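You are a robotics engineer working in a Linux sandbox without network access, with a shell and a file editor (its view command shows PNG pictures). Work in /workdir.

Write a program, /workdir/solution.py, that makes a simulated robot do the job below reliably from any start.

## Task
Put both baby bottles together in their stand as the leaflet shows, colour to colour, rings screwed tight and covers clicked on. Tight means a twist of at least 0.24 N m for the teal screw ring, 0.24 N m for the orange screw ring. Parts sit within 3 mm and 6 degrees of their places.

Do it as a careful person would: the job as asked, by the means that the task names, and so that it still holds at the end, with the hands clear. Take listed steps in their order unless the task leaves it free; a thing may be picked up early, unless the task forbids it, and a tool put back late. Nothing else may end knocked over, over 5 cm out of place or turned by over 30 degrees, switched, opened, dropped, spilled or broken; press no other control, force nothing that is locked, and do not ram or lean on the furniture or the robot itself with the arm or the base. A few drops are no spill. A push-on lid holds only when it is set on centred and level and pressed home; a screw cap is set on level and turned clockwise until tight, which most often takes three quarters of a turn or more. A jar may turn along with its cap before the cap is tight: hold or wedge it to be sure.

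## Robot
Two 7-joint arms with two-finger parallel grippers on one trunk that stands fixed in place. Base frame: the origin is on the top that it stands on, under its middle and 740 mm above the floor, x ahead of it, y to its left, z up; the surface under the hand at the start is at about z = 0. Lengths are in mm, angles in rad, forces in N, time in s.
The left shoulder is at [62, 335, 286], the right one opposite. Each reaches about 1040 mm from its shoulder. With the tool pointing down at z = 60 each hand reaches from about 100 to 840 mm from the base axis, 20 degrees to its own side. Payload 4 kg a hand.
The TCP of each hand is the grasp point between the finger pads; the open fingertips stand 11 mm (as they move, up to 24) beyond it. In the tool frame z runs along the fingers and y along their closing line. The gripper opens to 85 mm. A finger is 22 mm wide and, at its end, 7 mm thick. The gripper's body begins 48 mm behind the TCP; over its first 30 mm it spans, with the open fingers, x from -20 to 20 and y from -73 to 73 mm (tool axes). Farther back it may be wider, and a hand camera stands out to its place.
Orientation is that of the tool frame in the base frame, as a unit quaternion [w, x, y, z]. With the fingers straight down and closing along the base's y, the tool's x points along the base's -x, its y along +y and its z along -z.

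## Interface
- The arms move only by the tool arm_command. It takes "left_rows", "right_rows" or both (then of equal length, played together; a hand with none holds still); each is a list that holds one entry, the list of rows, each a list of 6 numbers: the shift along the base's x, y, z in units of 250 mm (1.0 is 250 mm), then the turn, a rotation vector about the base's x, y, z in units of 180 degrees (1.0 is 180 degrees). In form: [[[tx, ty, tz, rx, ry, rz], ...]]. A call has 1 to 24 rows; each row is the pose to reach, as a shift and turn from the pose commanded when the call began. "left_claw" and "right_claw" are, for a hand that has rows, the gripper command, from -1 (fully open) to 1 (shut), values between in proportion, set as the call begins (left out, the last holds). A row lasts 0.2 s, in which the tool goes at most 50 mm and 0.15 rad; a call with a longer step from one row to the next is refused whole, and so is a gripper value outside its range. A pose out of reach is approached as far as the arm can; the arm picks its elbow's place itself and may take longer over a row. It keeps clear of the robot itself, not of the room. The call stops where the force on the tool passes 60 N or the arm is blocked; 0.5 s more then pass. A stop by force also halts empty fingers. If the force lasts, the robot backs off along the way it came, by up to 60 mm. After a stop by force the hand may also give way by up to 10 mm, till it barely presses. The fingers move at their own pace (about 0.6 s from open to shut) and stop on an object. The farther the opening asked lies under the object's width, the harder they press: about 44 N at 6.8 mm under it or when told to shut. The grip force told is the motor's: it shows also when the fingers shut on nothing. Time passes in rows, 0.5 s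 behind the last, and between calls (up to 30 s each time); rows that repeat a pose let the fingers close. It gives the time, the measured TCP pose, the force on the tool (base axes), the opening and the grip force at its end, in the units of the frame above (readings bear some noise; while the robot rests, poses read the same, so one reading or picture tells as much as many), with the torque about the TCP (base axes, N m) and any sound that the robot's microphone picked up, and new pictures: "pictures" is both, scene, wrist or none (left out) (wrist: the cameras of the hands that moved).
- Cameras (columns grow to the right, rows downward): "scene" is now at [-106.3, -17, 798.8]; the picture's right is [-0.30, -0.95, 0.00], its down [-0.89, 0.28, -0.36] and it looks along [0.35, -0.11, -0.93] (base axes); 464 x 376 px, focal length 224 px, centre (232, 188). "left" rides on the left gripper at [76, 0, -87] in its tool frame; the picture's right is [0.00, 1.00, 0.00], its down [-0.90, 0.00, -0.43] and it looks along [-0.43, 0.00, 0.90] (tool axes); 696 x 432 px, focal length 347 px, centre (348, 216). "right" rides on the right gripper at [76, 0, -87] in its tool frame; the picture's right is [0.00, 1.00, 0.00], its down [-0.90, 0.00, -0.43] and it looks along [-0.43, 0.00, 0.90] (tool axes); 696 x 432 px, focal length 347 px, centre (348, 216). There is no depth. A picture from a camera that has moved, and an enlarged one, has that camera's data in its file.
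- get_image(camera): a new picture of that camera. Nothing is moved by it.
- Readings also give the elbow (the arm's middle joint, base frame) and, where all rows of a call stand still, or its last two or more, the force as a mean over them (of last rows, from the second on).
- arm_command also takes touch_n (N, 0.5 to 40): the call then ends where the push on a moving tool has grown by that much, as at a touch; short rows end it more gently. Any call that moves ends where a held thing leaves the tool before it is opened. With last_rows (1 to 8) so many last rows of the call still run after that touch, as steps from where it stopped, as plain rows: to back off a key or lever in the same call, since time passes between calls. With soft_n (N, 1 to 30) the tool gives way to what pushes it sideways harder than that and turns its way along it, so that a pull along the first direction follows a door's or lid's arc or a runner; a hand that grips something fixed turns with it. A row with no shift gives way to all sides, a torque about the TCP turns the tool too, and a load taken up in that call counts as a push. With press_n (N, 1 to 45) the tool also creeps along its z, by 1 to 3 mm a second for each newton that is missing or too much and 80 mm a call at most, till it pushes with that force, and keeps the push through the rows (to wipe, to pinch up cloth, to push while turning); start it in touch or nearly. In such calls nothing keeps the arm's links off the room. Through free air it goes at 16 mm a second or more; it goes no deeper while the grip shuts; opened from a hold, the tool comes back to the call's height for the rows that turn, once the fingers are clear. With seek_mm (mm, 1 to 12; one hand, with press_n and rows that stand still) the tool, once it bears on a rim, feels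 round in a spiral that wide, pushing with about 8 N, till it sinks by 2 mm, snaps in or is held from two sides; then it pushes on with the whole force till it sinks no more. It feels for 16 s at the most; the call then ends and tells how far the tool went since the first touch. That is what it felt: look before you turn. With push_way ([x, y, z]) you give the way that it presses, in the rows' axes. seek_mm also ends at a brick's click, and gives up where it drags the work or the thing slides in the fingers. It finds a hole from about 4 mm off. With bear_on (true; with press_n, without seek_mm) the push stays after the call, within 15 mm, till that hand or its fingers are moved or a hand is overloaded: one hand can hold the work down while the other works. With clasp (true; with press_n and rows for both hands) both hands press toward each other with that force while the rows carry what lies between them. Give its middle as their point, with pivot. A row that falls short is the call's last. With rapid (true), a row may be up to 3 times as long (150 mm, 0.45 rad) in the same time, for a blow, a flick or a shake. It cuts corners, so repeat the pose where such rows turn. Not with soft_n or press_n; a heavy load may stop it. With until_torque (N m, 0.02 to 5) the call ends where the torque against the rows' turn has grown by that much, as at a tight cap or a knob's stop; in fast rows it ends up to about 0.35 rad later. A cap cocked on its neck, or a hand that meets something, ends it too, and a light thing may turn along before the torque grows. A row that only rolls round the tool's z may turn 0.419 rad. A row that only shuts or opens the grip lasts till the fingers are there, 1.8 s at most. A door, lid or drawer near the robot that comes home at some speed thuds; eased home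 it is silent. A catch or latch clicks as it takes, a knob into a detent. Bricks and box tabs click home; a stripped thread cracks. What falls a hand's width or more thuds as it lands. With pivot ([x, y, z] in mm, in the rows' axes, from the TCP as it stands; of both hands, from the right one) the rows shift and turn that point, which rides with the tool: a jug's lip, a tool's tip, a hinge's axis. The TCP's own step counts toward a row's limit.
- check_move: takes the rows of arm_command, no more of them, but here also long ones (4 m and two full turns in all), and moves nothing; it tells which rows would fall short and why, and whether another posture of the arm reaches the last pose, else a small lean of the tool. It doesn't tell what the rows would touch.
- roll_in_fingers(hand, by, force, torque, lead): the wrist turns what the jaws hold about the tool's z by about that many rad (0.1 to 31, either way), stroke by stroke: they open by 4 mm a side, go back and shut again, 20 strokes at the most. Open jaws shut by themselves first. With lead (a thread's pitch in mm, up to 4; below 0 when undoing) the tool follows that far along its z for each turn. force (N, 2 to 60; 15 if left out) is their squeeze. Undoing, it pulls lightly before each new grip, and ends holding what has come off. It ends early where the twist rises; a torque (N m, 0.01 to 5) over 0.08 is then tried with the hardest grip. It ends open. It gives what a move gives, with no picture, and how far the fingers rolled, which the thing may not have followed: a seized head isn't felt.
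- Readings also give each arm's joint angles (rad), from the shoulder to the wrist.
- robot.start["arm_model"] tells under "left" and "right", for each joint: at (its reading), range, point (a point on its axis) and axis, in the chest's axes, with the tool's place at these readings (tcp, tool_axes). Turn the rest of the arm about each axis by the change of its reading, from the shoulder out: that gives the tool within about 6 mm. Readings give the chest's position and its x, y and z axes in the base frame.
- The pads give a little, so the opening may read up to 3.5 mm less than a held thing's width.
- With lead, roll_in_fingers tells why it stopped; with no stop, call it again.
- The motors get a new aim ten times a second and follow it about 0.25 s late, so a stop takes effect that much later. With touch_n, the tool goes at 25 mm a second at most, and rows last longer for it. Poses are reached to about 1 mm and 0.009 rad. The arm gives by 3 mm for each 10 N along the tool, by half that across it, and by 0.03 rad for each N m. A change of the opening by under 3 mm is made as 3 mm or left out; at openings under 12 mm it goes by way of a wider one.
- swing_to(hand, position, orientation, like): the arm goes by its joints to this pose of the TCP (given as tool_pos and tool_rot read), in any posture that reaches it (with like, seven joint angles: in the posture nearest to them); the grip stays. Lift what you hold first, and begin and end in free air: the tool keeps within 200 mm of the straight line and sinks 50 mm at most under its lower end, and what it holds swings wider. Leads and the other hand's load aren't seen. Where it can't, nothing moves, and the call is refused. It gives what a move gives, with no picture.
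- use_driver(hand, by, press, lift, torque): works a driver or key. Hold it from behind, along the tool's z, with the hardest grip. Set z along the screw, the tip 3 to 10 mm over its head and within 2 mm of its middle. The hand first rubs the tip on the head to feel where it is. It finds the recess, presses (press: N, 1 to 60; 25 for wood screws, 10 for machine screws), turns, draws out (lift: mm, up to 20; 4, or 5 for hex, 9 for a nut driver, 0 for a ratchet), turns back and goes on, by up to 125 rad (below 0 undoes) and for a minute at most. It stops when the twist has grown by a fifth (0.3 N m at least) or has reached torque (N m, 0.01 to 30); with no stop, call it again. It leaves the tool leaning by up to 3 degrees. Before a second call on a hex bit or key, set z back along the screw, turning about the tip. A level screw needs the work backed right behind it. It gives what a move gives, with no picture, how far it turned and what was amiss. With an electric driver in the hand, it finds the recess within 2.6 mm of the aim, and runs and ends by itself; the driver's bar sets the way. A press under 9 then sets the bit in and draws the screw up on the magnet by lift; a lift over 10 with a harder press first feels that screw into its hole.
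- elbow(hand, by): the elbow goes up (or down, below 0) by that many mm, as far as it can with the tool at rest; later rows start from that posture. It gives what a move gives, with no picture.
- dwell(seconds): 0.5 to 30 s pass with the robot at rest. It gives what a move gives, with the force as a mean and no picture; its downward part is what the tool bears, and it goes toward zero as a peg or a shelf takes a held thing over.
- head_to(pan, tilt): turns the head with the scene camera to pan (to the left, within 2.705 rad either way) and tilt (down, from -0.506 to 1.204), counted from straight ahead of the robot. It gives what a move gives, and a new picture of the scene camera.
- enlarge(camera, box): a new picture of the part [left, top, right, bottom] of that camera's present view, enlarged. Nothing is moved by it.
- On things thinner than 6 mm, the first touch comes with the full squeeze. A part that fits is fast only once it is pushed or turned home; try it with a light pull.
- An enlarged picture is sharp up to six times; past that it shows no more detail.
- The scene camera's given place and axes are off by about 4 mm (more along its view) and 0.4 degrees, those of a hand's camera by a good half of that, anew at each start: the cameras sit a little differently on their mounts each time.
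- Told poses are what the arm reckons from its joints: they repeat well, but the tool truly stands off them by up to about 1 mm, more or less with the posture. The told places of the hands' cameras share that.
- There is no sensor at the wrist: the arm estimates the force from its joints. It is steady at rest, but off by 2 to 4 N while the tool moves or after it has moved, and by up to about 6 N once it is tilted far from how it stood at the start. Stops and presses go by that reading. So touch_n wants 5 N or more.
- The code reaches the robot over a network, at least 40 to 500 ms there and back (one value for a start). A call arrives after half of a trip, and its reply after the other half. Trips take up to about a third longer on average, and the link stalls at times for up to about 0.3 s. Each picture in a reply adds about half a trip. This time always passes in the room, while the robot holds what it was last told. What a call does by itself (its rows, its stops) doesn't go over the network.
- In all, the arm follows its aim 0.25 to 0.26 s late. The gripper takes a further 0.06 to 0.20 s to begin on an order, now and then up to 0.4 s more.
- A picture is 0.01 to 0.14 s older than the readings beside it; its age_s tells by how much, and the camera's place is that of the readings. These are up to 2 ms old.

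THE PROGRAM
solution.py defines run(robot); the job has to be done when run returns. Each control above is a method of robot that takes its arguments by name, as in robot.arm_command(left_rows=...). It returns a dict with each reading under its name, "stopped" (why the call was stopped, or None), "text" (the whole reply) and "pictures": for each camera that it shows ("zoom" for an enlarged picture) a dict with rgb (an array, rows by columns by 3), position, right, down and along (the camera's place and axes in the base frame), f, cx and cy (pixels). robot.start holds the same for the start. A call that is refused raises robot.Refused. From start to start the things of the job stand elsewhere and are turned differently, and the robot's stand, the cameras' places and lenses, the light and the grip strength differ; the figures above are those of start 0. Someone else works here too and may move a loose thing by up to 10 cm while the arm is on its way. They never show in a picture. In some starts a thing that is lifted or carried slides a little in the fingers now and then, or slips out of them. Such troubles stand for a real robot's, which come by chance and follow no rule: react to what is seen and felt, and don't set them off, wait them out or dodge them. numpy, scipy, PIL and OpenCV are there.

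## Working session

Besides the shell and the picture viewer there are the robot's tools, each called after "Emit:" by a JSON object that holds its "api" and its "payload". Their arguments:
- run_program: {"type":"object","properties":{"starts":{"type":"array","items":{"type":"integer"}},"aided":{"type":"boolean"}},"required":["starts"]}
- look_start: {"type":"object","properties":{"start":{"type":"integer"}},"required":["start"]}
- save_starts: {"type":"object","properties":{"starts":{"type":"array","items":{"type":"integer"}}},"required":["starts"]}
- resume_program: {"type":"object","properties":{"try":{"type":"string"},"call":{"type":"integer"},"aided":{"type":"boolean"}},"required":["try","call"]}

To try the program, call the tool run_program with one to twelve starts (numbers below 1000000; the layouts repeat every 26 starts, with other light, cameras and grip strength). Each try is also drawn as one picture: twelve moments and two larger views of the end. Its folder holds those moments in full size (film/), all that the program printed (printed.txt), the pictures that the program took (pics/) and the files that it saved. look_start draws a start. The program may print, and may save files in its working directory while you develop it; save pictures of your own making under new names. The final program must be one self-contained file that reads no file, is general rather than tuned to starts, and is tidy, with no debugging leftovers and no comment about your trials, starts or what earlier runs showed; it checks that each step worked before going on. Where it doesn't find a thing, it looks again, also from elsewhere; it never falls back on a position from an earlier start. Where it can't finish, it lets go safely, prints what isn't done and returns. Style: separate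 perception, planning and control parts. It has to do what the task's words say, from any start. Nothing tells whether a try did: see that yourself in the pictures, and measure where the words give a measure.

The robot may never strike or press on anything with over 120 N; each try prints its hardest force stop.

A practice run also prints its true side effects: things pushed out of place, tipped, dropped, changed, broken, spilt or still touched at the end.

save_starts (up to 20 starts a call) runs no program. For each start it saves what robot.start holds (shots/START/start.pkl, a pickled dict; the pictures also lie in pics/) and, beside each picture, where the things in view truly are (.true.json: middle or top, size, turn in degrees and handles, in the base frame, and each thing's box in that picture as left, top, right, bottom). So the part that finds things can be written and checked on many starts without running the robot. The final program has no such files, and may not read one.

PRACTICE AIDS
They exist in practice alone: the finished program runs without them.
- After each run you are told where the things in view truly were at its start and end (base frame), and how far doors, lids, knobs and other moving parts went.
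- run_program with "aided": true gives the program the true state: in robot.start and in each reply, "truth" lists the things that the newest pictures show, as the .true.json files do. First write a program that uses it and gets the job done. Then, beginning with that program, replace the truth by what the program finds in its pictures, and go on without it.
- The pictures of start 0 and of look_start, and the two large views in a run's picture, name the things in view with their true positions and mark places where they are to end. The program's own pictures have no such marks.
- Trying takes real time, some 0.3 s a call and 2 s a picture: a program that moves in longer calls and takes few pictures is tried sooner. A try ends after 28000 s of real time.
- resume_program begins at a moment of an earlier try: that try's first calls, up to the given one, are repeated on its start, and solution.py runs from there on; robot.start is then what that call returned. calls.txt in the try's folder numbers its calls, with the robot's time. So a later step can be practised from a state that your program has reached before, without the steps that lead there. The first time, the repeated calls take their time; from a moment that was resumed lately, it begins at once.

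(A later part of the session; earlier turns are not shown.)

```bash
cd /workdir; cat src/d_planning.py
```

```text
# ======================================================================================================================
# Planning: arm model, clearance, paths and grasps
# ======================================================================================================================

DOWN = frame(ORIGIN, np.diag([-1.0, 1, -1]))  # the fingers straight down
SPINS = np.linspace(0, 2 * np.pi, 24, endpoint=False)
HOVER = 70  # how far the hand stands back to look at what it is about to reach for
SWEEP = 0.24  # how far a ring is turned in one stroke while the other hand holds the bottle
DIRECTIONS = np.concatenate([circle(np.cos(e), np.sin(e), count=16) for e in np.radians([-68, -45, -20, 0, 20, 45, 68])]
                            + [[Z, -Z]])


class ArmModel:
    """Kinematics of one arm, for many postures at once."""

    def __init__(self, model, chest):
        rot, shift, points, axes = np.eye(3), np.array(chest, float), [], []
        for at, point, axis in zip(model["at"], np.array(model["point"]), unit(model["axis"])):
            points.append(rot @ point + shift)
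            axes.append(rot @ axis)
            back = rot_about(axis, -at)
            shift = shift + rot @ (point - back @ point)
            rot = rot @ back
        self.points, self.axes = np.array(points), np.array(axes)
        self.tcp = rot @ model["tcp"] + shift
        self.tool = Rotation.from_matrix(rot @ np.array(model["tool_axes"]).T).as_matrix()
        self.low, self.high = np.array(model["range"]).T
        self.signs = np.sign(self.axes.sum(axis=1))
        self.shoulder = np.r_[self.points[0, :2], self.points[1, 2]]
        self.upper, self.fore, self.hand = np.diff(np.r_[self.points[[1, 3, 5], 2], self.tcp[2]])

    def forward(self, q):
        """The tool poses, and a point on each joint's axis with that axis."""
        q = np.atleast_2d(q)
        rot, shift = np.tile(np.eye(3), (len(q), 1, 1)), np.zeros((len(q), 3))
        points, axes = np.empty((len(q), 7, 3)), np.empty((len(q), 7, 3))
        for j in range(7):
            points[:, j] = rot @ self.points[j] + shift
            axes[:, j] = rot @ self.axes[j]
            rot = rot @ rot_about(self.axes[j], q[:, j])
            shift = points[:, j] - rot @ self.points[j]
        return frame(rot @ self.tcp + shift, rot @ self.tool), points, axes

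    def follow(self, q, goal, rounds=4):
        """The postures next to q that reach the goals, and by how much they miss them."""
        q = np.array(np.atleast_2d(q))
        for left in range(rounds, -1, -1):
            tool, points, axes = self.forward(q)
            twist = np.cross(tool[:, :3, :3], goal[..., :3, :3], axis=-2).sum(axis=-1) / 2
            miss = np.c_[goal[..., :3, 3] - tool[:, :3, 3], 300 * twist]
            if left:
                jac = np.concatenate([np.cross(axes, tool[:, None, :3, 3] - points), 300 * axes], axis=2)
                gram = jac.transpose(0, 2, 1) @ jac + 60 * np.eye(6)
                q += np.clip((jac @ np.linalg.solve(gram, miss[..., None]))[..., 0], -0.3, 0.3)
        return q, np.linalg.norm(miss, axis=1)

    def postures(self, goals, swivels=(0, -0.45, 0.45, -0.9, 0.9)):
        """Postures that reach the goals with the elbow swivelled out of its highest place; with each its goal's index."""
        line = goals[:, :3, 3] - self.hand * goals[:, :3, 2] - self.shoulder
        far = np.linalg.norm(line, axis=1)
        bend = np.arccos(np.clip((far**2 - self.upper**2 - self.fore**2) / (2 * self.upper * self.fore), -1, 1))
        near = np.flatnonzero((bend > 0.2) & (bend < self.high[3]))
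        index, swivel, back, flip = (g.ravel() for g in np.meshgrid(near, swivels, (1, -1), (1, -1), indexing="ij"))
        line, far, bend = line[index], far[index], bend[index]
        out = unit(line)
        up = unit(Z - out[:, 2:] * out)
        lift = np.arcsin(self.fore * np.sin(bend) / far)[:, None]
        side = np.cos(swivel)[:, None] * up + np.sin(swivel)[:, None] * np.cross(out, up)
        upper = np.cos(lift) * out + np.sin(lift) * side
        q1, q2 = np.arctan2(back * upper[:, 1], back * upper[:, 0]), back * np.arccos(np.clip(upper[:, 2], -1, 1))
        rot = rot_about(Z, q1) @ rot_about(Y, q2)
        fore = np.einsum("nji,nj->ni", rot, line - self.upper * upper)
        q3 = np.arctan2(fore[:, 1], fore[:, 0])
        m = (rot @ rot_about(Z, q3) @ rot_about(Y, bend)).transpose(0, 2, 1) @ goals[index, :3, :3] @ self.tool.T
        q5, q6 = np.arctan2(flip * m[:, 1, 2], flip * m[:, 0, 2]), flip * np.arccos(np.clip(m[:, 2, 2], -1, 1))
        q7 = np.arctan2(flip * m[:, 2, 1], -flip * m[:, 2, 0])
        q = np.c_[q1, q2, q3, bend, q5, q6, q7] * self.signs
        keep = (self.room(q) > 0.03) & (np.abs(q1) < 2.4) & (np.abs(q3) < 2.2)
        index = index[keep]
        q, miss = self.follow(q[keep], goals[index])
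        return index[miss < 1], q[miss < 1]

    def room(self, q):
        """The least angle that any joint has left to its end."""
        return np.minimum(q - self.low, self.high - q).min(axis=-1)

    def awkwardness(self, q):
        """Grows near the joints' ends and near postures in which a straight move needs fast joints."""
        def under(limit, value):
            return np.maximum(0, 1 - value / limit)
        return 3 * under(0.45, self.room(q)) + 2 * under(0.7, q[:, 3]) + 2 * under(0.45, np.abs(q[:, 5]))

    def balls(self, q, hand):
        """Centres and radii of balls that cover the upper arm (4), the forearm (5) and the given hand."""
        tool, points, _ = self.forward(q)
        shoulder, elbow, wrist = (points[:, j, None] for j in (1, 3, 5))
        upper = shoulder + np.array([0.3, 0.53, 0.77, 1])[:, None] * (elbow - shoulder)
        fore = elbow + np.linspace(0.2, 1, 5)[:, None] * (wrist - elbow)
        centres = np.concatenate([upper, fore, apply(tool, hand[:, :3])], axis=1)
        return centres, np.r_[56, 56, 56, 63, 54, 52, 50, 50, 55, hand[:, 3]]


class Solid:
    """A convex obstacle, with the gap that close work needs from it and the gap that a path should keep."""

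    def __init__(self, points, radius=0.0, rot=np.eye(3), need=3.0, wish=35.0):
        self.normals = DIRECTIONS @ rot.T
        self.offsets = (points @ self.normals.T).max(axis=0) + radius
        self.centre = (points.min(axis=0) + points.max(axis=0)) / 2
        self.size = np.linalg.norm(points - self.centre, axis=1).max() + radius
        self.need, self.wish = need, wish

    @classmethod
    def rod(cls, start, end, radius, need):
        return cls(np.array([start, end], float), radius, along(start, np.subtract(end, start))[:3, :3], need, need + 20)

    def gaps(self, centres, radii):
        offset = centres - self.centre
        gaps = np.sqrt(np.einsum("nsi,nsi->ns", offset, offset)) - self.size - radii
        rows, columns = np.nonzero(gaps < self.wish + 10)
        gaps[rows, columns] = (centres[rows, columns] @ self.normals.T - self.offsets).max(axis=1) - radii[columns]
        return gaps.min(axis=1)


@dataclass
class Wall:
    """All that lies beyond a plane."""
    normal: np.ndarray
    offset: float
    need: float
    wish: float

    def gaps(self, centres, radii):
        return (self.offset - centres @ self.normal - radii).min(axis=1)


MAST = [Solid(lathe((52, 0), (52, 35)), need=10, wish=30), Solid(box((-130, 72), (-30, 30), (35, 115)), need=12),
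        Solid.rod((0, 0, 100), (-150, 0, 700), 28, 25), Solid.rod((-150, 0, 800), (-150, 0, 830), 110, 25)]


def hand_balls(width, load=None):
    """Balls that cover the hand, and points of the load, which is a thing whose pose is in the tool frame."""
    balls = gripper_pieces(width)
    if load:
        points = np.concatenate(load.pieces())[::8]
        balls.append(np.c_[points, np.zeros(len(points))])
    return np.concatenate(balls)


class Space:
    """The free space of one arm."""

    def __init__(self, arm, world, other, other_q, close=(), absent=()):
        """The hand may brush the things in close; those in absent are left out."""
        self.arm = arm
        self.solids = [Wall(-Z, 0, 0.3, 40)] + MAST
        self.solids += [Wall(normal, offset, 5, 25) for normal, offset, walled in world.edges if walled]
        for thing in world.things:
            if thing not in absent:
                need = -2.5 if thing in close else 12 if thing.kind == "leaflet" else 3
                self.solids += [Solid(piece, rot=thing.pose[:3, :3], need=need) for piece in thing.pieces()]
        self.column = Solid.rod(arm.shoulder * (1, 1, 0), arm.shoulder, 55, 12)
        self.solids.append(Solid.rod(other.shoulder * (1, 1, 0), other.shoulder, 60, 15))
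        tool, points, _ = (value[0] for value in other.forward(other_q))
        joints = [other.shoulder, points[3], points[5], backed(tool, 195)[:3, 3]]
        self.solids += [Solid.rod(a, b, radius, 15) for a, b, radius in zip(joints, joints[1:], (62, 56, 50))]
        *fingers, body = gripper_pieces(66)
        self.solids += [Solid(apply(tool, group[:, :3]), group[:, 3].max(), tool[:3, :3], 6, 20)
                        for group in fingers + list(body[:, None])]
        self.need = np.array([solid.need for solid in self.solids] + [self.column.need, 12])
        self.wish = np.array([solid.wish for solid in self.solids] + [self.column.wish, 30])

    def gaps(self, q, hand):
        """For each posture, the gaps to all obstacles and to the arm itself."""
        centres, radii = self.arm.balls(q, hand)
        own = np.linalg.norm(centres[:, :3, None] - centres[:, None, 9:], axis=3) - radii[:3, None] - radii[9:]
        gaps = [solid.gaps(centres, radii) for solid in self.solids]
        return np.stack(gaps + [self.column.gaps(centres[:, 5:], radii[5:]), own.min(axis=(1, 2))], axis=1)

    def spare(self, q, hand):
        """The least gap beyond what is needed, the table aside, or below 0 where the arm meets something."""
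        spare = self.gaps(q, hand) - self.need
        return np.where(spare[:, 0] < 0, spare[:, 0], spare[:, 1:].min(axis=1))

    def hand_fits(self, tools, hand):
        centres = apply(tools, hand[:, :3])
        return np.all([solid.gaps(centres, hand[:, 3]) > solid.need for solid in self.solids], axis=0)

    def track(self, q, starts, goals, hand):
        """Follows straight moves of the tool. Gives the last postures and a cost, which is infinite where it fails."""
        q, cost = q.copy(), np.zeros(len(q))
        shift = goals[:, :3, 3] - starts[:, :3, 3]
        steps = int(np.linalg.norm(shift, axis=1).max(initial=0) // 36) + 1
        for step in range(1, steps + 1):
            live = np.flatnonzero(np.isfinite(cost))
            after, miss = self.arm.follow(q[live], moved(goals[live], shift[live] * (step / steps - 1)), 3)
            smooth = (miss < 1.5) & (np.abs(after - q[live]).max(axis=1, initial=0) < 0.45)
            cost[live] = np.maximum(cost[live], np.where(smooth, self.cost(after, hand), np.inf))
            q[live] = after
        return q, cost

    def cost(self, q, hand):
        spare = self.spare(q, hand)
        cost = self.arm.awkwardness(q) + 2 * np.maximum(0, 1 - spare / 15)
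        return np.where((spare > 0) & (self.arm.room(q) > 0.07), cost, np.inf)

    def options(self, tools, hand, ways):
        """Postures at the tool poses from which each way, a list of (poses, hand), can be followed.

        Gives the index of the pose, the cost, and the postures at the end of each way."""
        fits = np.flatnonzero(self.hand_fits(tools, hand))
        index, q = self.arm.postures(tools[fits])
        index, ends = fits[index], []
        cost = self.cost(q, hand)
        for way in ways:
            starts, end = tools, q
            for goals, way_hand in way:
                keep = np.isfinite(cost)
                index, cost, q, end, ends = index[keep], cost[keep], q[keep], end[keep], [e[keep] for e in ends]
                end, way_cost = self.track(end, starts[index], goals[index], way_hand)
                cost, starts = np.maximum(cost, way_cost), goals
            ends.append(end)
        keep = np.isfinite(cost)
        cost = cost + 0.3 * np.abs(q[:, 2])
        return index[keep], cost[keep], [end[keep] for end in ends]

    def path(self, start, goal, hand, rng):
        """Postures between which the joints can move in straight lines from start to goal, or None."""
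        at_ends = self.gaps(np.array([start, goal]), hand).min(axis=0)
        for wish in (self.wish, (self.wish + self.need) / 2):
            limit = np.minimum(wish, at_ends - np.clip(0.25 * (at_ends - self.need), 1.5, None))

            def advance(a, b):
                """The farthest free posture on the line from a to b."""
                steps = np.linspace(a, b, int(np.abs(b - a) @ (40, 40, 30, 30, 18, 18, 6) / 1.5) + 2)
                blocked = np.flatnonzero((self.gaps(steps[1:], hand) < limit).any(axis=1))
                return steps[blocked[0]] if len(blocked) else b

            way = self.connect(start, goal, advance, rng)
            if way:
                return self.shorten(way, advance, rng)
        return None

    def connect(self, start, goal, advance, rng):
        """Grows a tree of postures from each end until the two meet."""
        if advance(start, goal) is goal:
            return [start, goal]
        trees = [[start]], [[goal]]
        for attempt in range(250):
            own, other = trees[attempt % 2], trees[1 - attempt % 2]
            aim = start + rng.random() * (goal - start) + rng.normal(0, 0.3 + attempt / 200, 7)
            aim[1] *= rng.random()
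            aim = np.clip(aim, self.arm.low + 0.15, self.arm.high - 0.15)
            branch = min(own, key=lambda b: np.abs(b[-1] - aim).sum())
            new = branch[-1] + 0.85 * (advance(branch[-1], aim) - branch[-1])
            if np.abs(new - branch[-1]).max() > 0.05:
                own.append(branch + [new])
                meet = min(other, key=lambda b: np.abs(b[-1] - new).sum())
                if advance(meet[-1], new) is new:
                    way = own[-1] + meet[::-1]
                    return way if own is trees[0] else way[::-1]
        return None

    def shorten(self, way, advance, rng):
        def free(a, b):
            return advance(a, b) is b
        for _ in range(12):
            for i in range(len(way) - 2, 0, -1):
                before, after = way[i - 1], way[i + 1]
                nearer = way[i] + (before + rng.random() * (after - before) - way[i]) * rng.uniform(0.2, 0.6, 7)
                if free(before, after):
                    del way[i]
                elif free(before, nearer) and free(nearer, after):
                    way[i] = nearer
        return [q for a, b in zip(way, way[1:]) for q in self.split(a, b)]

    def split(self, a, b):
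        """Cuts a joint move into swings in which the tool keeps near a straight line."""
        places = self.arm.forward(np.linspace(a, b, 13))[0][:, :3, 3]
        stray = np.linalg.norm(places - np.linspace(places[0], places[-1], 13), axis=1).max()
< truncated lines 281-314 >
...)])


def release_pose(seat, kind, hold):
    """Where a held part is let go: on its seat, but for a vent as far above it as keeps the fingers off the rim."""
    tips = apply(seat @ np.linalg.inv(hold), box((-11, 11), (0,), (finger_tip(FITTINGS[kind].width),)))
    return moved(seat, max(0, RIM + 1.5 - tips[:, 2].min()) * Z) if kind == "vent" else seat


class Planner:
    """Chooses hands, grasps and postures. It moves nothing."""

    def __init__(self, arms, world, postures):
        self.arms, self.world, self.postures = arms, world, postures
        self.rng = np.random.default_rng(1)
        self.failed = set()  # keys of grasps that the robot could not carry out

    def other(self, side):
        return next(name for name in self.arms if name != side)

    def space(self, side, other_q=None, **kinds):
        other = self.other(side)
        other_q = self.postures(other) if other_q is None else other_q
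        return Space(self.arms[side], self.world, self.arms[other], other_q, **kinds)

    def free_space(self, side, **kinds):
        """The space of an arm while the other one rests."""
        return self.space(side, self.rest(self.other(side)), **kinds)

    def rest(self, side):
        """A raised posture that is out of the other arm's way and out of the head camera's view."""
        arm = self.arms[side]
        q = np.array([[swing, 0.05, 0, 0.9, 0, 0.5, 0] for swing in (0, 0.3, -0.3, 0.6, -0.6)]) * arm.signs
        centres, radii = arm.balls(q, hand_balls(85))
        gaps = [Wall(normal, offset, 0, 0).gaps(centres[:, 4:], radii[4:]) for normal, offset, walled in self.world.edges if walled]
        q = q[np.argmax(np.min(gaps + [np.full(len(q), 30)], axis=0))]
        q[6] = self.postures(side)[6]
        return q

    def effort(self, side, q):
        return 0.35 * np.abs(q - self.postures(side)).max(axis=-1)

    def ways_to_grip(self, part):
        """Groups of grasps from which the part can be mounted; within a group they differ by a spin about its axis."""
        fit = FITTINGS[part.kind]
        for rank, lean in enumerate(fit.leans):
            tools = np.array([pinch(fit.grip_at, fit.width, lean, spin, fit.depth) for spin in SPINS])
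            level = np.abs((part.pose @ tools)[:, 2, 1])
            yield lean, tools, np.linalg.inv(tools[0]), 0.45 * rank + 6 * level, fit.width + 20, fit.squeeze

    def ways_to_fetch(self, part):
        """Grasps of a lying vent by its tube, which the closing fingers swing into line. They are only good for moving
        it over the table."""
        if part.kind == "vent" and tilt_of(part.pose) > 1:
            skews = np.linspace(-1, 1, 15)
            for lean, spin in [(0, 0), (0.5, 0)] + [(lean, np.pi) for lean in (0, 0.5, 0.8, 1.0, 1.12)]:
                tools = self.astride(part, 40, 2, 7, lean, spin + skews)
                hold = np.linalg.inv(part.pose @ tools[len(skews) // 2]) @ part.pose
                yield (lean, spin), tools, hold, 1 + lean + 4 * np.abs(skews), 48, 2

    def astride(self, part, out, height, width, lean, skews):
        """Tool poses in a lying vent's frame, at a distance out from its tip and skewed to it about the vertical."""
        heading = np.arctan2(part.pose[1, 2], part.pose[0, 2])
        place = apply(part.pose, out * Z[None])[0] * (1, 1, 0)
        return np.linalg.inv(part.pose) @ frame(place) @ [pinch(height, width, lean, heading + skew) for skew in skews]

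    def shove(self, part):
        """For a lying vent that no grasp reaches: a move of the open hand that rolls its head round its tip, or None."""
        skews = np.array([-0.8, -0.6, -0.4, 0.4, 0.6, 0.8])
        ways = [(("shove", lean), self.astride(part, 92, 10, 38, lean, skews), None, lean + np.abs(skews), 58, 58)
                for lean in (0.8, 1.0, 1.12) if part.kind == "vent" and tilt_of(part.pose) > 1]
        grasps = [grasp for side in self.arms for group in self.picks(side, part, ways) for grasp in group]
        for grasp in sorted(grasps, key=lambda grasp: grasp.cost):
            tool, head = part.pose @ grasp.tool, 92 * part.pose[:3, 2] * (1, 1, 0)
            shift = rot_about(Z, 0.8 * skews[grasp.key[3]]) @ head - head
            grasp.shove = shift + 9 * np.sign(shift @ tool[:3, 1]) * tool[:3, 1]
            if self.free_space(grasp.side, absent=[part]).hand_fits(moved(tool, grasp.shove)[None], hand_balls(58))[0]:
                return grasp
        return None

    def picks(self, side, part, ways, count=40):
        """For each group of grasps, those that the arm can reach and lift from, the best first."""
        space = self.free_space(side, close=[part] + self.world.mounted(part.well or ""))
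        for name, tools, hold, costs, opening, squeeze in ways:
            world_tools, hand = part.pose @ tools, hand_balls(opening)
            for lift in (max(110, 50 + FITTINGS[part.kind].entry), 60)[:1 if part.well else 2]:
                index, cost, (hover, lifted) = space.options(
                    world_tools, hand, [[(backed(world_tools, HOVER), hand)], [(moved(world_tools, lift * Z), hand)]])
                if len(index):
                    break
            cost = cost + costs[index] + self.effort(side, hover)
            grasps = [Grasp(side, tools[index[i]], hold, opening, squeeze, hover[i], lifted[i], lift, cost[i],
                            (part, side, name, index[i])) for i in np.argsort(cost)]
            grasps = [grasp for grasp in grasps if grasp.key not in self.failed][:count]
            if grasps:
                yield grasps

    def places(self, side, part, hold, goal, entry, well=None):
        """Ways to set a held part down at the goal, turned at will about the vertical.

        Gives the tool poses, their costs and the postures from which the hand looks before it goes down."""
        space = self.free_space(side, close=self.world.mounted(well or ""), absent=[part])
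        width = FITTINGS[part.kind].width
        hand, loaded = hand_balls(width + 14), hand_balls(width, Thing(part.kind, hold))
        tools = frame(goal[:3, 3]) @ turn(Z, SPINS) @ frame(ORIGIN, goal[:3, :3]) @ np.linalg.inv(hold)
        above = moved(tools, (entry + 12) * Z)
        index, cost, (look,) = space.options(tools, hand, [[(above, hand), (backed(above, HOVER), loaded)]])
        return tools[index], cost, look

    def mountings(self, side, part, hold, well):
        seat = self.world.seat(part.kind, well)
        goal = release_pose(seat, part.kind, hold)
        return self.places(side, part, hold, goal, FITTINGS[part.kind].entry - distance(goal, seat), well)

    def direct(self, part, well):
        """The best grasp with which one arm can both take the part and mount it, or None."""
        best = None
        for side in self.arms:
            idle = 0.8 * (np.abs(self.postures(side) - self.rest(side)).max() < 0.2)
            ways = (way for way in self.ways_to_grip(part) if not best or way[3].min() + idle < best.cost - 1)
            for grasps in self.picks(side, part, ways):
                _, costs, looks = self.mountings(side, part, grasps[0].hold, well)
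                for grasp in grasps if len(costs) else ():
                    grasp.cost += idle + (costs + 0.35 * np.abs(looks - grasp.lifted).max(axis=1)).min()
                    best = grasp if not best or grasp.cost < best.cost else best
        return best

    def free_spots(self, part, side):
        """Clear places on the table for the part, the handiest first."""
        spots = np.array([(x, y, 0.0) for x in range(120, 800, 30) for y in range(-600, 601, 30)])
        solids = self.free_space(side, absent=[part]).solids[1:]
        clear = np.min([solid.gaps(spots[:, None] + 20 * Z, np.zeros(1)) for solid in solids]
                       + [offset - spots @ normal - 40 for normal, offset, _ in self.world.edges], axis=0)
        reach = np.array([np.linalg.norm((spots - arm.shoulder)[:, :2], axis=1) for arm in self.arms.values()])
        cost = np.abs(reach - 430).max(axis=0) / 100 + np.maximum(0, 110 - clear) / 15 + self.rng.random(len(spots))
        return spots[clear > 60][np.argsort(cost[clear > 60])]

    def set_down(self, side, part, hold, lying, well=None):
        """A place on the table for a held part, tilted like the pose lying; with a well, one from which it can be
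        mounted there. Gives the tool pose and the posture above it, or None."""
        middle = replace(part, pose=lying).middle() * (1, 1, 0)
        for spot in self.free_spots(part, side)[:8]:
            goal = moved(lying, spot - middle)
            pivot = frame(np.linalg.inv(goal)[:3] @ np.r_[spot, 1])
            tools, costs, looks = self.places(side, part, hold @ pivot, goal @ pivot, 30)
            for i in np.argsort(costs + self.effort(side, looks))[:12:4]:
                before, part.pose = part.pose, tools[i] @ hold
                good = not well or self.direct(part, well)
                part.pose = before
                if good:
                    return tools[i], looks[i]
        return None

    def relay(self, part, well):
        """A grasp with which the part can be moved to a handier place, or None."""
        ways = list(self.ways_to_grip(part)) + list(self.ways_to_fetch(part))
        grasps = [group[0] for side in self.arms for group in self.picks(side, part, ways)]
        for grasp in sorted(grasps, key=lambda g: g.cost)[:4]:
            if self.set_down(grasp.side, part, grasp.hold, part.pose, well):
                return grasp
        return self.shove(part)

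    def slide(self, thing, shift):
        """A grasp with which an upright thing is slid over the table by the shift, or None."""
        ways = list(self.ways_to_grip(thing))
        for grasp in sorted((group[0] for side in self.arms for group in self.picks(side, thing, ways)), key=lambda g: g.cost):
            space, tool = self.free_space(grasp.side, absent=[thing]), (thing.pose @ grasp.tool)[None]
            hand = hand_balls(grasp.opening, Thing(thing.kind, np.linalg.inv(moved(tool[0], -Z)) @ thing.pose))
            if len(space.options(tool, hand, [[(moved(tool, shift), hand), (backed(moved(tool, shift), HOVER), hand)]])[0]):
                return replace(grasp, shove=shift + 0.5 * Z)
        return None

    def make_room(self, part, well):
        """A neighbour that keeps the hands from a part, with a grasp that slides it aside a little; or None."""
        def takeable():
            return self.direct(part, well) or self.relay(part, well)

        others = [thing for thing in self.world.things if thing is not part and thing.kind in FITTINGS
                  and not thing.well and thing.home is None and tilt_of(thing.pose) < 0.1]
        for thing in sorted(others, key=lambda thing: distance(thing.pose, part.pose))[:3]:
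            home, shifts = thing.pose, circle(40, 0, count=8)
            thing.pose = moved(home, 2000 * Z)
            grasp = takeable()
            if grasp:
                way = (part.pose @ grasp.tool)[:3, 2]
                off_line = np.abs(np.cross(home[:3, 3] + shifts - part.middle(), way)[:, 2])
            for shift in shifts[np.argsort(-off_line)[:5]] if grasp else ():
                thing.pose = moved(home, shift)
                good, thing.pose = takeable(), home
                slide = good and self.slide(thing, shift)
                if slide:
                    return slide, thing
            thing.pose = home
        return None

    def from_above(self, thing, height, width, opening):
        """For each arm, the postures that bring the fingertips straight down to a height on a mounted thing.

        Gives the side, the tool pose and the posture above it, the best first."""
        tools = frame(thing.pose[:3, 3]) @ np.array([pinch(height, width, 0, spin) for spin in SPINS])
        hand, found = hand_balls(opening), []
        for side in self.arms:
            space = self.free_space(side, close=self.world.mounted(thing.well))
            index, cost, (above,) = space.options(tools, hand, [[(moved(tools, 50 * Z), hand)]])
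            found += zip(cost + self.effort(side, above), [side] * len(index), tools[index], above)
        return [option[1:] for option in sorted(found, key=lambda option: option[0])]

    def free_roll(self, side, q, well):
        """How far the wrist can roll from q, against the clock and with it, as seen from above."""
        arm, angles = self.arms[side], np.arange(0, 5.6, 0.1)
        space = self.free_space(side, close=self.world.mounted(well))
        clockwise = -np.sign(arm.forward(q)[2][0, 6, 2])
        free = []
        for way in (-clockwise, clockwise):
            rolled = q + np.outer(way * angles, np.eye(7)[6])
            good = (space.spare(rolled, hand_balls(64)) > 0) & (np.abs(rolled[:, 6]) < max(2.65, abs(q[6]) + 0.01))
            free.append(angles[max(0, np.argmin(np.r_[good, False]) - 1)])
        return free

    def reaches(self, side, space, thing, leans, tools, sweep):
        """Ways in to grasps of a mounted thing, from which the hand can also turn it clockwise by the sweep."""
        centre, hand = frame(thing.pose[:3, 3]), hand_balls(70)
        tools = centre @ (turn(Z, SPINS) @ tools[:, None]).reshape(-1, 4, 4)
        near = backed(tools, 62)
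        far, swept = moved(near, 50 * Z), centre @ turn(Z, -sweep) @ np.linalg.inv(centre) @ tools
        index, cost, (there, _, outside) = space.options(tools, hand, [[], [(swept, hand)], [(near, hand), (far, hand)]])
        cost = cost + self.effort(side, outside) + 1.5 * np.abs(np.repeat(leans, len(SPINS)) - leans[0])[index]
        return [Reach(side, [far[i], near[i], tools[i]], *rest) for i, *rest in zip(index, outside, there, cost)]

    def twisting(self, bottle, ring):
        """Ways for one hand to hold a mounted bottle from the side, and for the other to twist its ring; or None."""
        fit, stack = FITTINGS["ring"], self.world.mounted(ring.well)
        flat, steep = (1.5, 1.3, 1.1, 0.9, -1.1, -0.9), (0, 0.4, -0.4, 0.8, 1.2)
        on_bottle = frame(56 * Z) @ turn(Y, flat) @ DOWN @ frame(-6 * Z)
        on_ring = np.array([pinch(fit.grip_at, fit.width, lean) for lean in steep])
        holds = [hold for side in self.arms
                 for hold in self.reaches(side, self.free_space(side, close=[bottle]), bottle, flat, on_bottle, 0)]
        pairs, tried = [], []
        for hold in sorted(holds, key=lambda hold: hold.cost + self.rng.random()):
            if not any(hold.side == other.side and np.allclose(hold.poses[0], other.poses[0]) for other in tried):
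                tried.append(hold)
                side = self.other(hold.side)
                twists = self.reaches(side, self.space(side, hold.there, close=stack), ring, steep, on_ring, SWEEP)
                pairs += [(hold, twist) for twist in twists]
            if pairs and len(tried) >= 4:
                break
        return min(pairs, key=lambda pair: pair[0].cost + pair[1].cost, default=None)
```

```bash
cd /workdir; cat src/e_control.py src/f_job.py
```

```text
# ======================================================================================================================
# Control
# ======================================================================================================================


class Trouble(Exception):
    """A step did not work out. The job looks again and goes on from what it sees."""


class Link:
    """The robot's controls, with its latest readings and what its microphone picked up."""

    def __init__(self, robot):
        self.robot, self.readings, self.heard = robot, dict(robot.start), []

    def call(self, control, **arguments):
        try:
            reply = getattr(self.robot, control)(**arguments)
        except self.robot.Refused as refusal:
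            raise Trouble(f"{control} was refused: {refusal}") from refusal
        self.readings.update(reply)
        self.heard += [str(reply["heard"])] if reply.get("heard") else []
        return reply

    def picture(self, camera, window=None):
        if window is None:
            return self.call("get_image", camera=camera)["pictures"][camera]
        return self.call("enlarge", camera=camera, box=[int(edge) for edge in window])["pictures"]["zoom"]


class Hand:
    """Moves one arm and its fingers."""

    def __init__(self, link, side, arm):
        self.link, self.side, self.arm = link, side, arm
        self.load = None  # the thing in the fingers
        self.hold = None  # its pose in the tool frame

    def reading(self, name):
        return np.array(self.link.readings[f"{self.side}_{name}"], float)

    @property
    def pose(self):
        return frame(self.reading("tool_pos"), Rotation.from_quat(np.roll(self.reading("tool_rot"), -1)).as_matrix())

    @property
    def joints(self):
        return self.reading("joint angles")

    @property
    def width(self):
        return float(self.reading("width"))

    @property
    def grips(self):
        return self.reading("grip_force") > 1.5 and self.width > 3

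    def balls(self):
        return hand_balls(self.width, self.load and Thing(self.load.kind, self.hold))

    def command(self, shifts, turns, **options):
        """Plays rows of shifts and rotation vectors. Gives why they were stopped, or None."""
        rows = np.c_[np.asarray(shifts) / 250, np.asarray(turns) / np.pi].tolist()
        return self.checked(self.link.call("arm_command", **{f"{self.side}_rows": [rows]}, **options))

    def checked(self, reply):
        stopped = reply["stopped"]
        if stopped and self.load and "left the tool" in stopped:
            raise Trouble(f"the {self.load} slipped out of the {self.side} hand")
        return stopped

    def glide(self, goal, step=30, touch=None):
        """Moves the tool in a straight line. With touch it ends early at that force, and says whether it did."""
        shift = goal[:3, 3] - self.pose[:3, 3]
        twist = Rotation.from_matrix(goal[:3, :3] @ self.pose[:3, :3].T).as_rotvec()
        count = int(max(np.linalg.norm(shift) / step, np.linalg.norm(twist) / 0.14)) + 1
        share = np.minimum(np.arange(1, min(count, 23) + 2) / count, 1)[:, None]
        stopped = self.command(share * shift, share * twist, **({"touch_n": touch} if touch else {}))
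        if stopped and touch and "as much as was asked" in stopped:
            return True
        if stopped:
            raise Trouble(stopped)
        if count > 23:
            return self.glide(goal, step, touch)
        if distance(self.pose, goal) > 5:
            raise Trouble(f"the {self.side} hand fell short by {distance(self.pose, goal):.0f} mm")
        return False

    def settle(self, goal):
        """Moves to a pose and takes out what is left of the error."""
        for _ in range(2):
            if distance(self.pose, goal) > 0.5 or np.abs(self.pose - goal)[:3, :3].max() > 0.01:
                self.glide(goal)

    def swing(self, q):
        goal = self.arm.forward(q)[0][0]
        orientation = np.roll(Rotation.from_matrix(goal[:3, :3]).as_quat(), 1)
        stopped = self.checked(self.link.call("swing_to", hand=self.side, position=goal[:3, 3].tolist(),
                                              orientation=orientation.tolist(), like=q.tolist()))
        if stopped or distance(self.pose, goal) > 15:
            raise Trouble(stopped or f"the {self.side} arm did not arrive")

    def grip(self, opening):
        """Drives the fingers to an opening, and waits until they stand."""
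        for _ in range(3):
            before = self.width
            self.command(np.zeros((3, 3)), np.zeros((3, 3)), **{f"{self.side}_claw": float(1 - opening / 42.5)})
            if abs(self.width - opening) < 0.5 or abs(self.width - before) < 0.4:
                break

    def press(self, force, rows=5):
        return self.command(np.zeros((rows, 3)), np.zeros((rows, 3)), press_n=force)

    def screw(self, angle, force, centre):
        """Turns the tool clockwise about the vertical through centre while it presses down."""
        count = int(angle / 0.14) + 1
        share = np.arange(1, count + 1)[:, None] / count
        drift = np.clip((centre - self.pose[:3, 3]) * (1, 1, 0), -2, 2)
        return self.command(np.minimum(3 * share, 1) * drift, -share * angle * Z, press_n=force)

    def twist(self, angle, centre):
        """Turns the tool clockwise by a small angle about the vertical through centre."""
        return self.command([ORIGIN], [-angle * Z], pivot=((centre - self.pose[:3, 3]) * (1, 1, 0)).tolist())

    def torque(self, count):
        """The mean of some readings at rest of the clockwise torque on the tool, as seen from above."""
        return -np.mean([self.link.call("dwell", seconds=0.5)[f"{self.side}_torque"][2] for _ in range(count)])

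    def ease_off(self, force):
        """Rises after a press, which leaves the arm's aim below the tool."""
        self.command([(6 + 0.8 * force) * Z] * 2, np.zeros((2, 3)))


# ======================================================================================================================
# The job
# ======================================================================================================================

TIGHT = 0.24  # N m
ATTEMPTS = 6


def aimed(tool, hold, goal):
    """The tool pose, turned as little as need be, that brings a held part's origin and axis to those of the goal."""
    axis = (tool @ hold)[:3, 2]
    cross = np.cross(axis, goal[:3, 2])
    rot = Rotation.from_rotvec(unit(cross) * np.arctan2(np.linalg.norm(cross), axis @ goal[:3, 2])).as_matrix() @ tool[:3, :3]
    return frame(goal[:3, 3] - rot @ hold[:3, 3], rot)


class Job:
    def __init__(self, robot):
        self.link, self.world = Link(robot), World()
        self.eyes = Eyes(self.world)
        arms = {side: ArmModel(model, robot.start["chest position"]) for side, model in robot.start["arm_model"].items()}
        self.hands = {side: Hand(self.link, side, arm) for side, arm in arms.items()}
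        self.planner = Planner(arms, self.world, lambda side: self.hands[side].joints)
        self.steps = [(kind, well) for kind in ORDER for well in COLOURS]

    def run(self):
        try:
            self.survey()
            while self.steps:
                self.persist(*self.steps[0])
                self.steps.pop(0)
            for holder in self.world.all("holder"):
                self.slide_home(holder)
        except Trouble as trouble:
            print(f"Giving up: {trouble}")
        for hand in self.hands.values():
            self.recover(hand)
            self.attempt(self.park, hand)
        print("Not done: " + ", ".join(f"{kind} of the {well} bottle" for kind, well in self.steps) if self.steps
              else "Both bottles are put together.")

    def attempt(self, action, *arguments):
        try:
            action(*arguments)
            return True
        except Trouble as trouble:
            print(f"{self.link.readings['clock']:.0f} s: {trouble}")
            return False

    def persist(self, kind, well):
        for _ in range(ATTEMPTS):
            if self.attempt(self.step, kind, well):
                print(f"{self.link.readings['clock']:.0f} s: the {kind} of the {well} bottle is in place")
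                return
            for hand in self.hands.values():
                self.recover(hand)
        raise Trouble(f"the {kind} of the {well} bottle would not go in place")

    def step(self, kind, well):
        part = next((thing for thing in self.world.mounted(well) if thing.kind == kind), None)
        if not part or not self.seated(part):
            part = self.bring(kind, well, part)
        if kind == "ring":
            if part.pose[2, 3] > RING_TIGHT + 2:
                self.screw(part)
            self.tighten(part)
        if kind == "cover":
            self.click(part)

    # ---- Looking

    def look(self, hand):
        """A view from a hand's camera, in which the hand's load is measured anew."""
        view = self.eyes.hand_view(self.link.picture(hand.side), hand.side, hand.pose, hand.width)
        if hand.load:
            hand.load.pose = hand.pose @ hand.hold
            if not self.eyes.in_hand(view, hand.load, hand.pose):
                raise Trouble(f"the {hand.load} is no longer in the {hand.side} hand")
            hand.hold = np.linalg.inv(hand.pose) @ hand.load.pose
        return view

    SURVEY

    # ---- Moving about

    def travel(self, hand, q):
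        space = self.planner.space(hand.side, absent=[hand.load])
        way = space.path(hand.joints, q, hand.balls(), self.planner.rng)
        if not way:
            raise Trouble(f"no free path for the {hand.side} arm")
        for posture in way:
            try:
                hand.swing(posture)
            except Trouble:
                g = space.gaps(np.linspace(hand.joints, posture, 9), hand.balls())
                DEBUG('SWING', hand.side, hand.joints.tolist(), posture.round(3).tolist(), self.hands[self.planner.other(hand.side)].joints.tolist(), g[:, -21:].min(axis=1).round(), g[:, 1:5].min(axis=1).round())
                raise

    def park(self, hand):
        rest = self.planner.rest(hand.side)
        if np.abs(hand.joints - rest).max() > 0.15:
            self.travel(hand, rest)

    def go(self, hand, q):
        """Travels to a posture once the other arm is out of the way."""
        self.park(self.hands[self.planner.other(hand.side)])
        self.travel(hand, q)

    def clear_way(self, hand, goal, close):
        """Whether the tool can go straight to the goal."""
        space = self.planner.space(hand.side, close=close, absent=[hand.load])
        return np.isfinite(space.track(hand.joints[None], hand.pose[None], goal[None], hand_balls(hand.width))[1][0])

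    def withdraw(self, hand):
        """Takes a hand out from among the things, straight up or back along its fingers."""
        if hand.pose[2, 3] < 190:
            goals = [moved(hand.pose, 70 * Z), backed(hand.pose, 60), moved(hand.pose, 35 * Z)]
            q, miss = hand.arm.follow(np.tile(hand.joints, (3, 1)), np.array(goals), 8)
            hand.glide(goals[np.argmax((miss < 2) & (hand.arm.room(q) > 0.03))], step=15)

    def recover(self, hand):
        """Frees a hand after trouble: what it still holds goes back on the table."""
        if hand.load:
            self.attempt(self.withdraw, hand)
            if self.attempt(self.look, hand):
                self.attempt(self.put_down, hand)
        if hand.load or hand.width < 60:
            if hand.load:
                self.world.things.remove(hand.load)
            hand.load = None
            self.attempt(hand.grip, min(85, hand.width + 16))
        self.attempt(self.withdraw, hand)

    # ---- Taking and setting down

    def bring(self, kind, well, part=None):
        """Mounts a part, by way of a handier place on the table if no one grasp will do."""
        for _ in range(6):
            candidates = [part] if part else self.find(kind, well)
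            grasps = [(self.planner.direct(thing, well), thing) for thing in candidates]
            direct = sorted((pair for pair in grasps if pair[0]), key=lambda pair: pair[0].cost)
            grasp, thing = direct[0] if direct else (self.planner.relay(candidates[0], well), candidates[0])
            if not grasp and not self.planner.failed:
                grasp, thing = self.planner.make_room(thing, well) or (None, thing)
            if not grasp:
                self.planner.failed.clear()
                raise Trouble(f"no way to take the {thing}")
            hand = self.hands[grasp.side]
            if self.take(hand, thing, grasp):
                if direct and self.mount(hand, well):
                    return thing
                self.put_down(hand, well)
            part = None
        raise Trouble(f"the {kind} has not reached its place yet")

    def take(self, hand, part, grasp):
        """Grips and lifts a part. Gives False, with nothing touched, if it is not as the grasp was planned for."""
        planned = part.pose @ grasp.tool
        self.planner.failed.add(grasp.key)
        hand.grip(grasp.opening)
        self.go(hand, grasp.posture)
        for stand_off in (HOVER / 2, 0):
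            seen = part in self.eyes.review(self.look(hand))
            tool = part.pose @ grasp.tool
            if not seen or np.abs(tool - planned)[:3, :3].max() > 0.3 or distance(tool, planned) > (30 if stand_off else 8):
                self.planner.failed.discard(grasp.key)
                if not seen and stand_off:
                    self.world.things.remove(part)
                hand.glide(backed(hand.pose, 0 if stand_off else HOVER / 2))
                return False
            if not self.clear_way(hand, tool, [part] + self.world.mounted(part.well or "")):
                raise Trouble(f"the way to the {part} is not clear")
            planned = tool
            if hand.glide(backed(tool, stand_off), step=20 if stand_off else 5, touch=None if stand_off else 9):
                raise Trouble(f"the hand met something on its way to the {part}")
        hand.settle(tool)
        if grasp.shove is not None:
            part.home = part.pose[:3, 3]
            hand.grip(grasp.squeeze)
            hand.glide(moved(tool, grasp.shove), step=4, touch=9)
            hand.grip(grasp.opening)
            part.pose = moved(part.pose, (hand.pose - tool)[:3, 3] * (1, 1, 0))
            hand.glide(backed(hand.pose, HOVER), step=15)
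            self.eyes.review(self.look(hand))
            return False
        hand.grip(grasp.squeeze)
        if not hand.grips:
            raise Trouble(f"the fingers missed the {part}")
        hand.load, hand.hold, part.well = part, grasp.hold, None
        self.planner.failed.discard(grasp.key)
        hand.glide(moved(hand.pose, grasp.lift * Z), step=15)
        self.look(hand)
        return True

    def mount(self, hand, well):
        """Sets the held part on its bottle. Gives False, still holding it, if it cannot be done with this hold."""
        part, entry = hand.load, FITTINGS[hand.load.kind].entry

        def aim(height):
            """The tool pose that holds the part so high over its seat, or no lower than where it is let go."""
            seat = self.world.seat(part.kind, well)
            lowest = distance(release_pose(seat, part.kind, hand.hold), seat)
            return aimed(hand.pose, hand.hold, moved(seat, max(height, lowest) * Z))

        for _ in range(3):
            tools, costs, looks = self.planner.mountings(hand.side, part, hand.hold, well)
            if not len(tools):
                return False
            best = np.argmin(costs + self.planner.effort(hand.side, looks))
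            self.go(hand, looks[best])
            if not self.eyes.on_stand(self.look(hand), well):
                self.find_stand()
            elif distance(aim(0), tools[best]) < 25 and self.clear_way(hand, aim(entry + 12), self.world.mounted(well)):
                break
        else:
            return False
        for height in (entry + 12, min(entry + 6, 24)):
            if hand.glide(aim(height), step=15, touch=9 if height < entry else None):
                raise Trouble(f"the {part} met something on its way in")
            self.eyes.on_stand(self.look(hand), well)
            hand.settle(aim(height))
        hand.glide(moved(aim(0), -0.7 * Z), step=3, touch=6)
        self.let_go(hand)
        part.pose, part.well = self.world.seat(part.kind, well), well
        hand.glide(moved(hand.pose, 35 * Z), step=15)
        self.eyes.mounted(self.look(hand), part)
        hand.glide(moved(hand.pose, 25 * Z), step=20)
        if not self.seated(part):
            raise Trouble(f"the {part} does not sit right")
        return True

    def put_down(self, hand, well=None):
        part = hand.load
        lying = resting(part.kind, hand.pose @ hand.hold)
        found = self.planner.set_down(hand.side, part, hand.hold, lying, well)
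        found = found or self.planner.set_down(hand.side, part, hand.hold, lying)
        if not found:
            raise Trouble(f"no place to set the {part} down")
        tool, posture = found
        goal = tool @ hand.hold
        self.go(hand, posture)
        self.eyes.review(self.look(hand))
        tool = aimed(hand.pose, hand.hold, goal)
        hand.glide(moved(tool, 42 * Z))
        if not self.clear_way(hand, moved(tool, 3 * Z), []):
            raise Trouble(f"the place for the {part} is not clear")
        hand.glide(tool, step=5, touch=6)
        self.let_go(hand)
        part.pose = resting(part.kind, part.pose)
        hand.glide(moved(hand.pose, 42 * Z), step=15)
        hand.glide(backed(hand.pose, HOVER))
        self.eyes.review(self.look(hand))

    def slide_home(self, thing):
        grasp = thing.home is not None and self.planner.slide(thing, thing.home - thing.pose[:3, 3])
        if grasp:
            self.take(self.hands[grasp.side], thing, grasp)

    def let_go(self, hand):
        hand.load.pose = hand.pose @ hand.hold
        hand.grip(max(hand.width, FITTINGS[hand.load.kind].width) + 14)
        hand.load = None

    def seated(self, part):
        """Whether a part, as last seen, sits on what lies under it."""
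        under = [thing for thing in self.world.mounted(part.well) if ORDER.index(thing.kind) < ORDER.index(part.kind)]
        centre = under[-1].pose[:3, 3] if under else apply(self.world.all("stand")[0].pose, WELLS[part.well] * X[None])[0]
        height = part.pose[2, 3] - FITTINGS[part.kind].seat
        return np.linalg.norm((part.middle() - centre)[:2]) < 4 and tilt_of(part.pose) < 0.12 and -8 < height < 4

    # ---- Screwing and clicking

    def come_over(self, part, height, width, opening):
        """Brings a hand straight above a mounted part. Gives the hand and its pose with the fingertips at the height."""
        for _ in range(3):
            options = self.planner.from_above(part, height, width, opening)[:30]
            if not options:
                break
            if part.kind == "ring":
                rolls = [sum(self.planner.free_roll(side, q, part.well)) for side, _, q in options]
                options = [option for option, roll in zip(options, rolls) if roll > 0.8 * max(rolls)]
            side, tool, q = options[0]
            hand = self.hands[side]
            hand.grip(max(opening, 64))
            self.go(hand, q)
            if not self.eyes.on_stand(self.look(hand), part.well):
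                self.find_stand()
                continue
            goal = frame(part.pose[:3, 3]) @ pinch(height, width, 0)
            if distance(goal, tool) < 15:
                return hand, frame(goal[:3, 3], tool[:3, :3])
        raise Trouble(f"no hand can come over the {part}")

    def roll(self, hand, angle, place):
        """Turns an open hand clockwise about the vertical, and brings it upright to the place."""
        heading = np.arctan2(-hand.pose[1, 0], -hand.pose[0, 0])
        for share in np.linspace(0, 1, int(abs(angle) / 2.8) + 2)[1:]:
            hand.glide(frame(place) @ turn(Z, heading - share * angle) @ DOWN)

    def screw(self, ring):
        """Runs a ring down its thread, stroke by stroke, with the fingertips pressing on its ledge."""
        hand, tool = self.come_over(ring, RING_LEDGE, 48.4, 64)
        if hand.glide(moved(tool, 4 * Z), step=5, touch=9):
            raise Trouble("the hand met something on its way to the ring")
        place, tight = tool[:3, 3], tool[2, 3] + RING_TIGHT - ring.pose[2, 3]
        record = [(0.0, place[2])]  # the angle turned and the tool's height

        def home():
            turned, height = record[-1]
            earlier = [before for angle, before in record[1:] if angle < turned - 1.6]
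            return turned > 18 or (earlier and earlier[-1] - height < 0.5 and height < tight + 1.5)

        while not home():
            back, forth = self.planner.free_roll(hand.side, hand.joints, ring.well)
            if back + forth < 0.5:
                raise Trouble("no room to turn the ring")
            self.roll(hand, -back, place + 4 * Z)
            self.roll(hand, 0, place + 1.5 * Z)
            hand.grip(0)
            if not 44 < hand.width < 56:
                raise Trouble("the fingers missed the ring")
            stopped, count = hand.press(10), int(back + forth) + 1
            for _ in range(count):
                if not stopped and not home():
                    stopped = hand.screw((back + forth) / count, 10 if record[-1][0] < 2.5 else 20, place)
                    record.append((record[-1][0] + (back + forth) / count, hand.pose[2, 3]))
            place = np.r_[place[:2], hand.pose[2, 3]]
            hand.grip(62)
            hand.ease_off(20)
            DEBUG('stroke', np.round(record, 1).tolist(), tight)
            if stopped:
                raise Trouble(stopped)
        self.roll(hand, 0, place + 50 * Z)
        ring.pose = moved(ring.pose, (place[2] - tool[2, 3]) * Z)
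        self.eyes.mounted(self.look(hand), ring)
        if abs(ring.pose[2, 3] - RING_TIGHT) > 2.5 or tilt_of(ring.pose) > 0.1:
            raise Trouble(f"the {ring} has not run down its thread")

    @contextmanager
    def around(self, reach, thing):
        """Has a hand stand open round a mounted thing, and takes it out again afterwards."""
        hand, before = self.hands[reach.side], thing.pose[:3, 3]
        hand.grip(70)
        self.travel(hand, reach.outside)
        if not self.eyes.on_stand(self.look(hand), thing.well) or np.linalg.norm(thing.pose[:3, 3] - before) > 10:
            raise Trouble("the stand has been moved")
        far, near, tool = moved(np.array(reach.poses), (thing.pose[:3, 3] - before) * (1, 1, 0))
        try:
            hand.glide(near, step=20)
            if hand.glide(tool, step=5, touch=9):
                raise Trouble(f"the hand met something on its way to the {thing}")
            hand.settle(tool)
            yield hand
        finally:
            hand.grip(70)
            hand.glide(near, step=15)
            hand.glide(far)
            self.park(hand)

    def tighten(self, ring):
        """Twists a ring while the other hand holds the bottle and measures the twist."""
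        bottle = self.world.mounted(ring.well)[0]
        reaches = self.planner.twisting(bottle, ring)
        if not reaches:
            raise Trouble(f"no way to hold the {bottle} and twist its ring")
        self.park(self.hands[reaches[1].side])
        with self.around(reaches[0], bottle) as holder:
            holder.grip(30)
            with self.around(reaches[1], ring) as turner:
                start, idle, most = turner.pose, holder.torque(5), 0
                for _ in range(12):
                    turner.grip(0)
                    if not (holder.grips and turner.grips):
                        raise Trouble(f"the hands missed the {bottle} or its ring")
                    for _ in range(4):
                        if most < 2 * TIGHT and not turner.twist(SWEEP / 4, ring.pose[:3, 3]):
                            most = max(most, holder.torque(3) - idle)
                            DEBUG('twist', round(most, 2), idle, holder.reading('torque'), turner.reading('torque'), holder.reading('ft_force'), holder.reading('grip_force'), turner.reading('grip_force'), holder.width, turner.width)
                    if most > 1.4 * TIGHT:
                        print(f"The {ring} took a twist of {most:.2f} N m.")
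                        return
                    turner.grip(66)
                    turner.settle(start)
        raise Trouble(f"the {ring} took only {most:.2f} N m")

    def click(self, cover):
        """Presses a cover home with the shut fingers."""
        hand, tool = self.come_over(cover, 47, 0, 0)
        hand.grip(0)
        hand.glide(moved(tool, 10 * Z), step=20)
        hand.glide(moved(tool, -5 * Z), step=3, touch=6)
        hand.press(25, rows=8)
        top = hand.pose[2, 3] - finger_tip(0)
        hand.ease_off(25)
        hand.glide(moved(tool, 50 * Z))
        DEBUG('click', top, self.link.heard)
        if top > FITTINGS["cover"].seat + 47 + 1.5:
            raise Trouble(f"the {cover} has not clicked home")


def run(robot):
    Job(robot).run()
```

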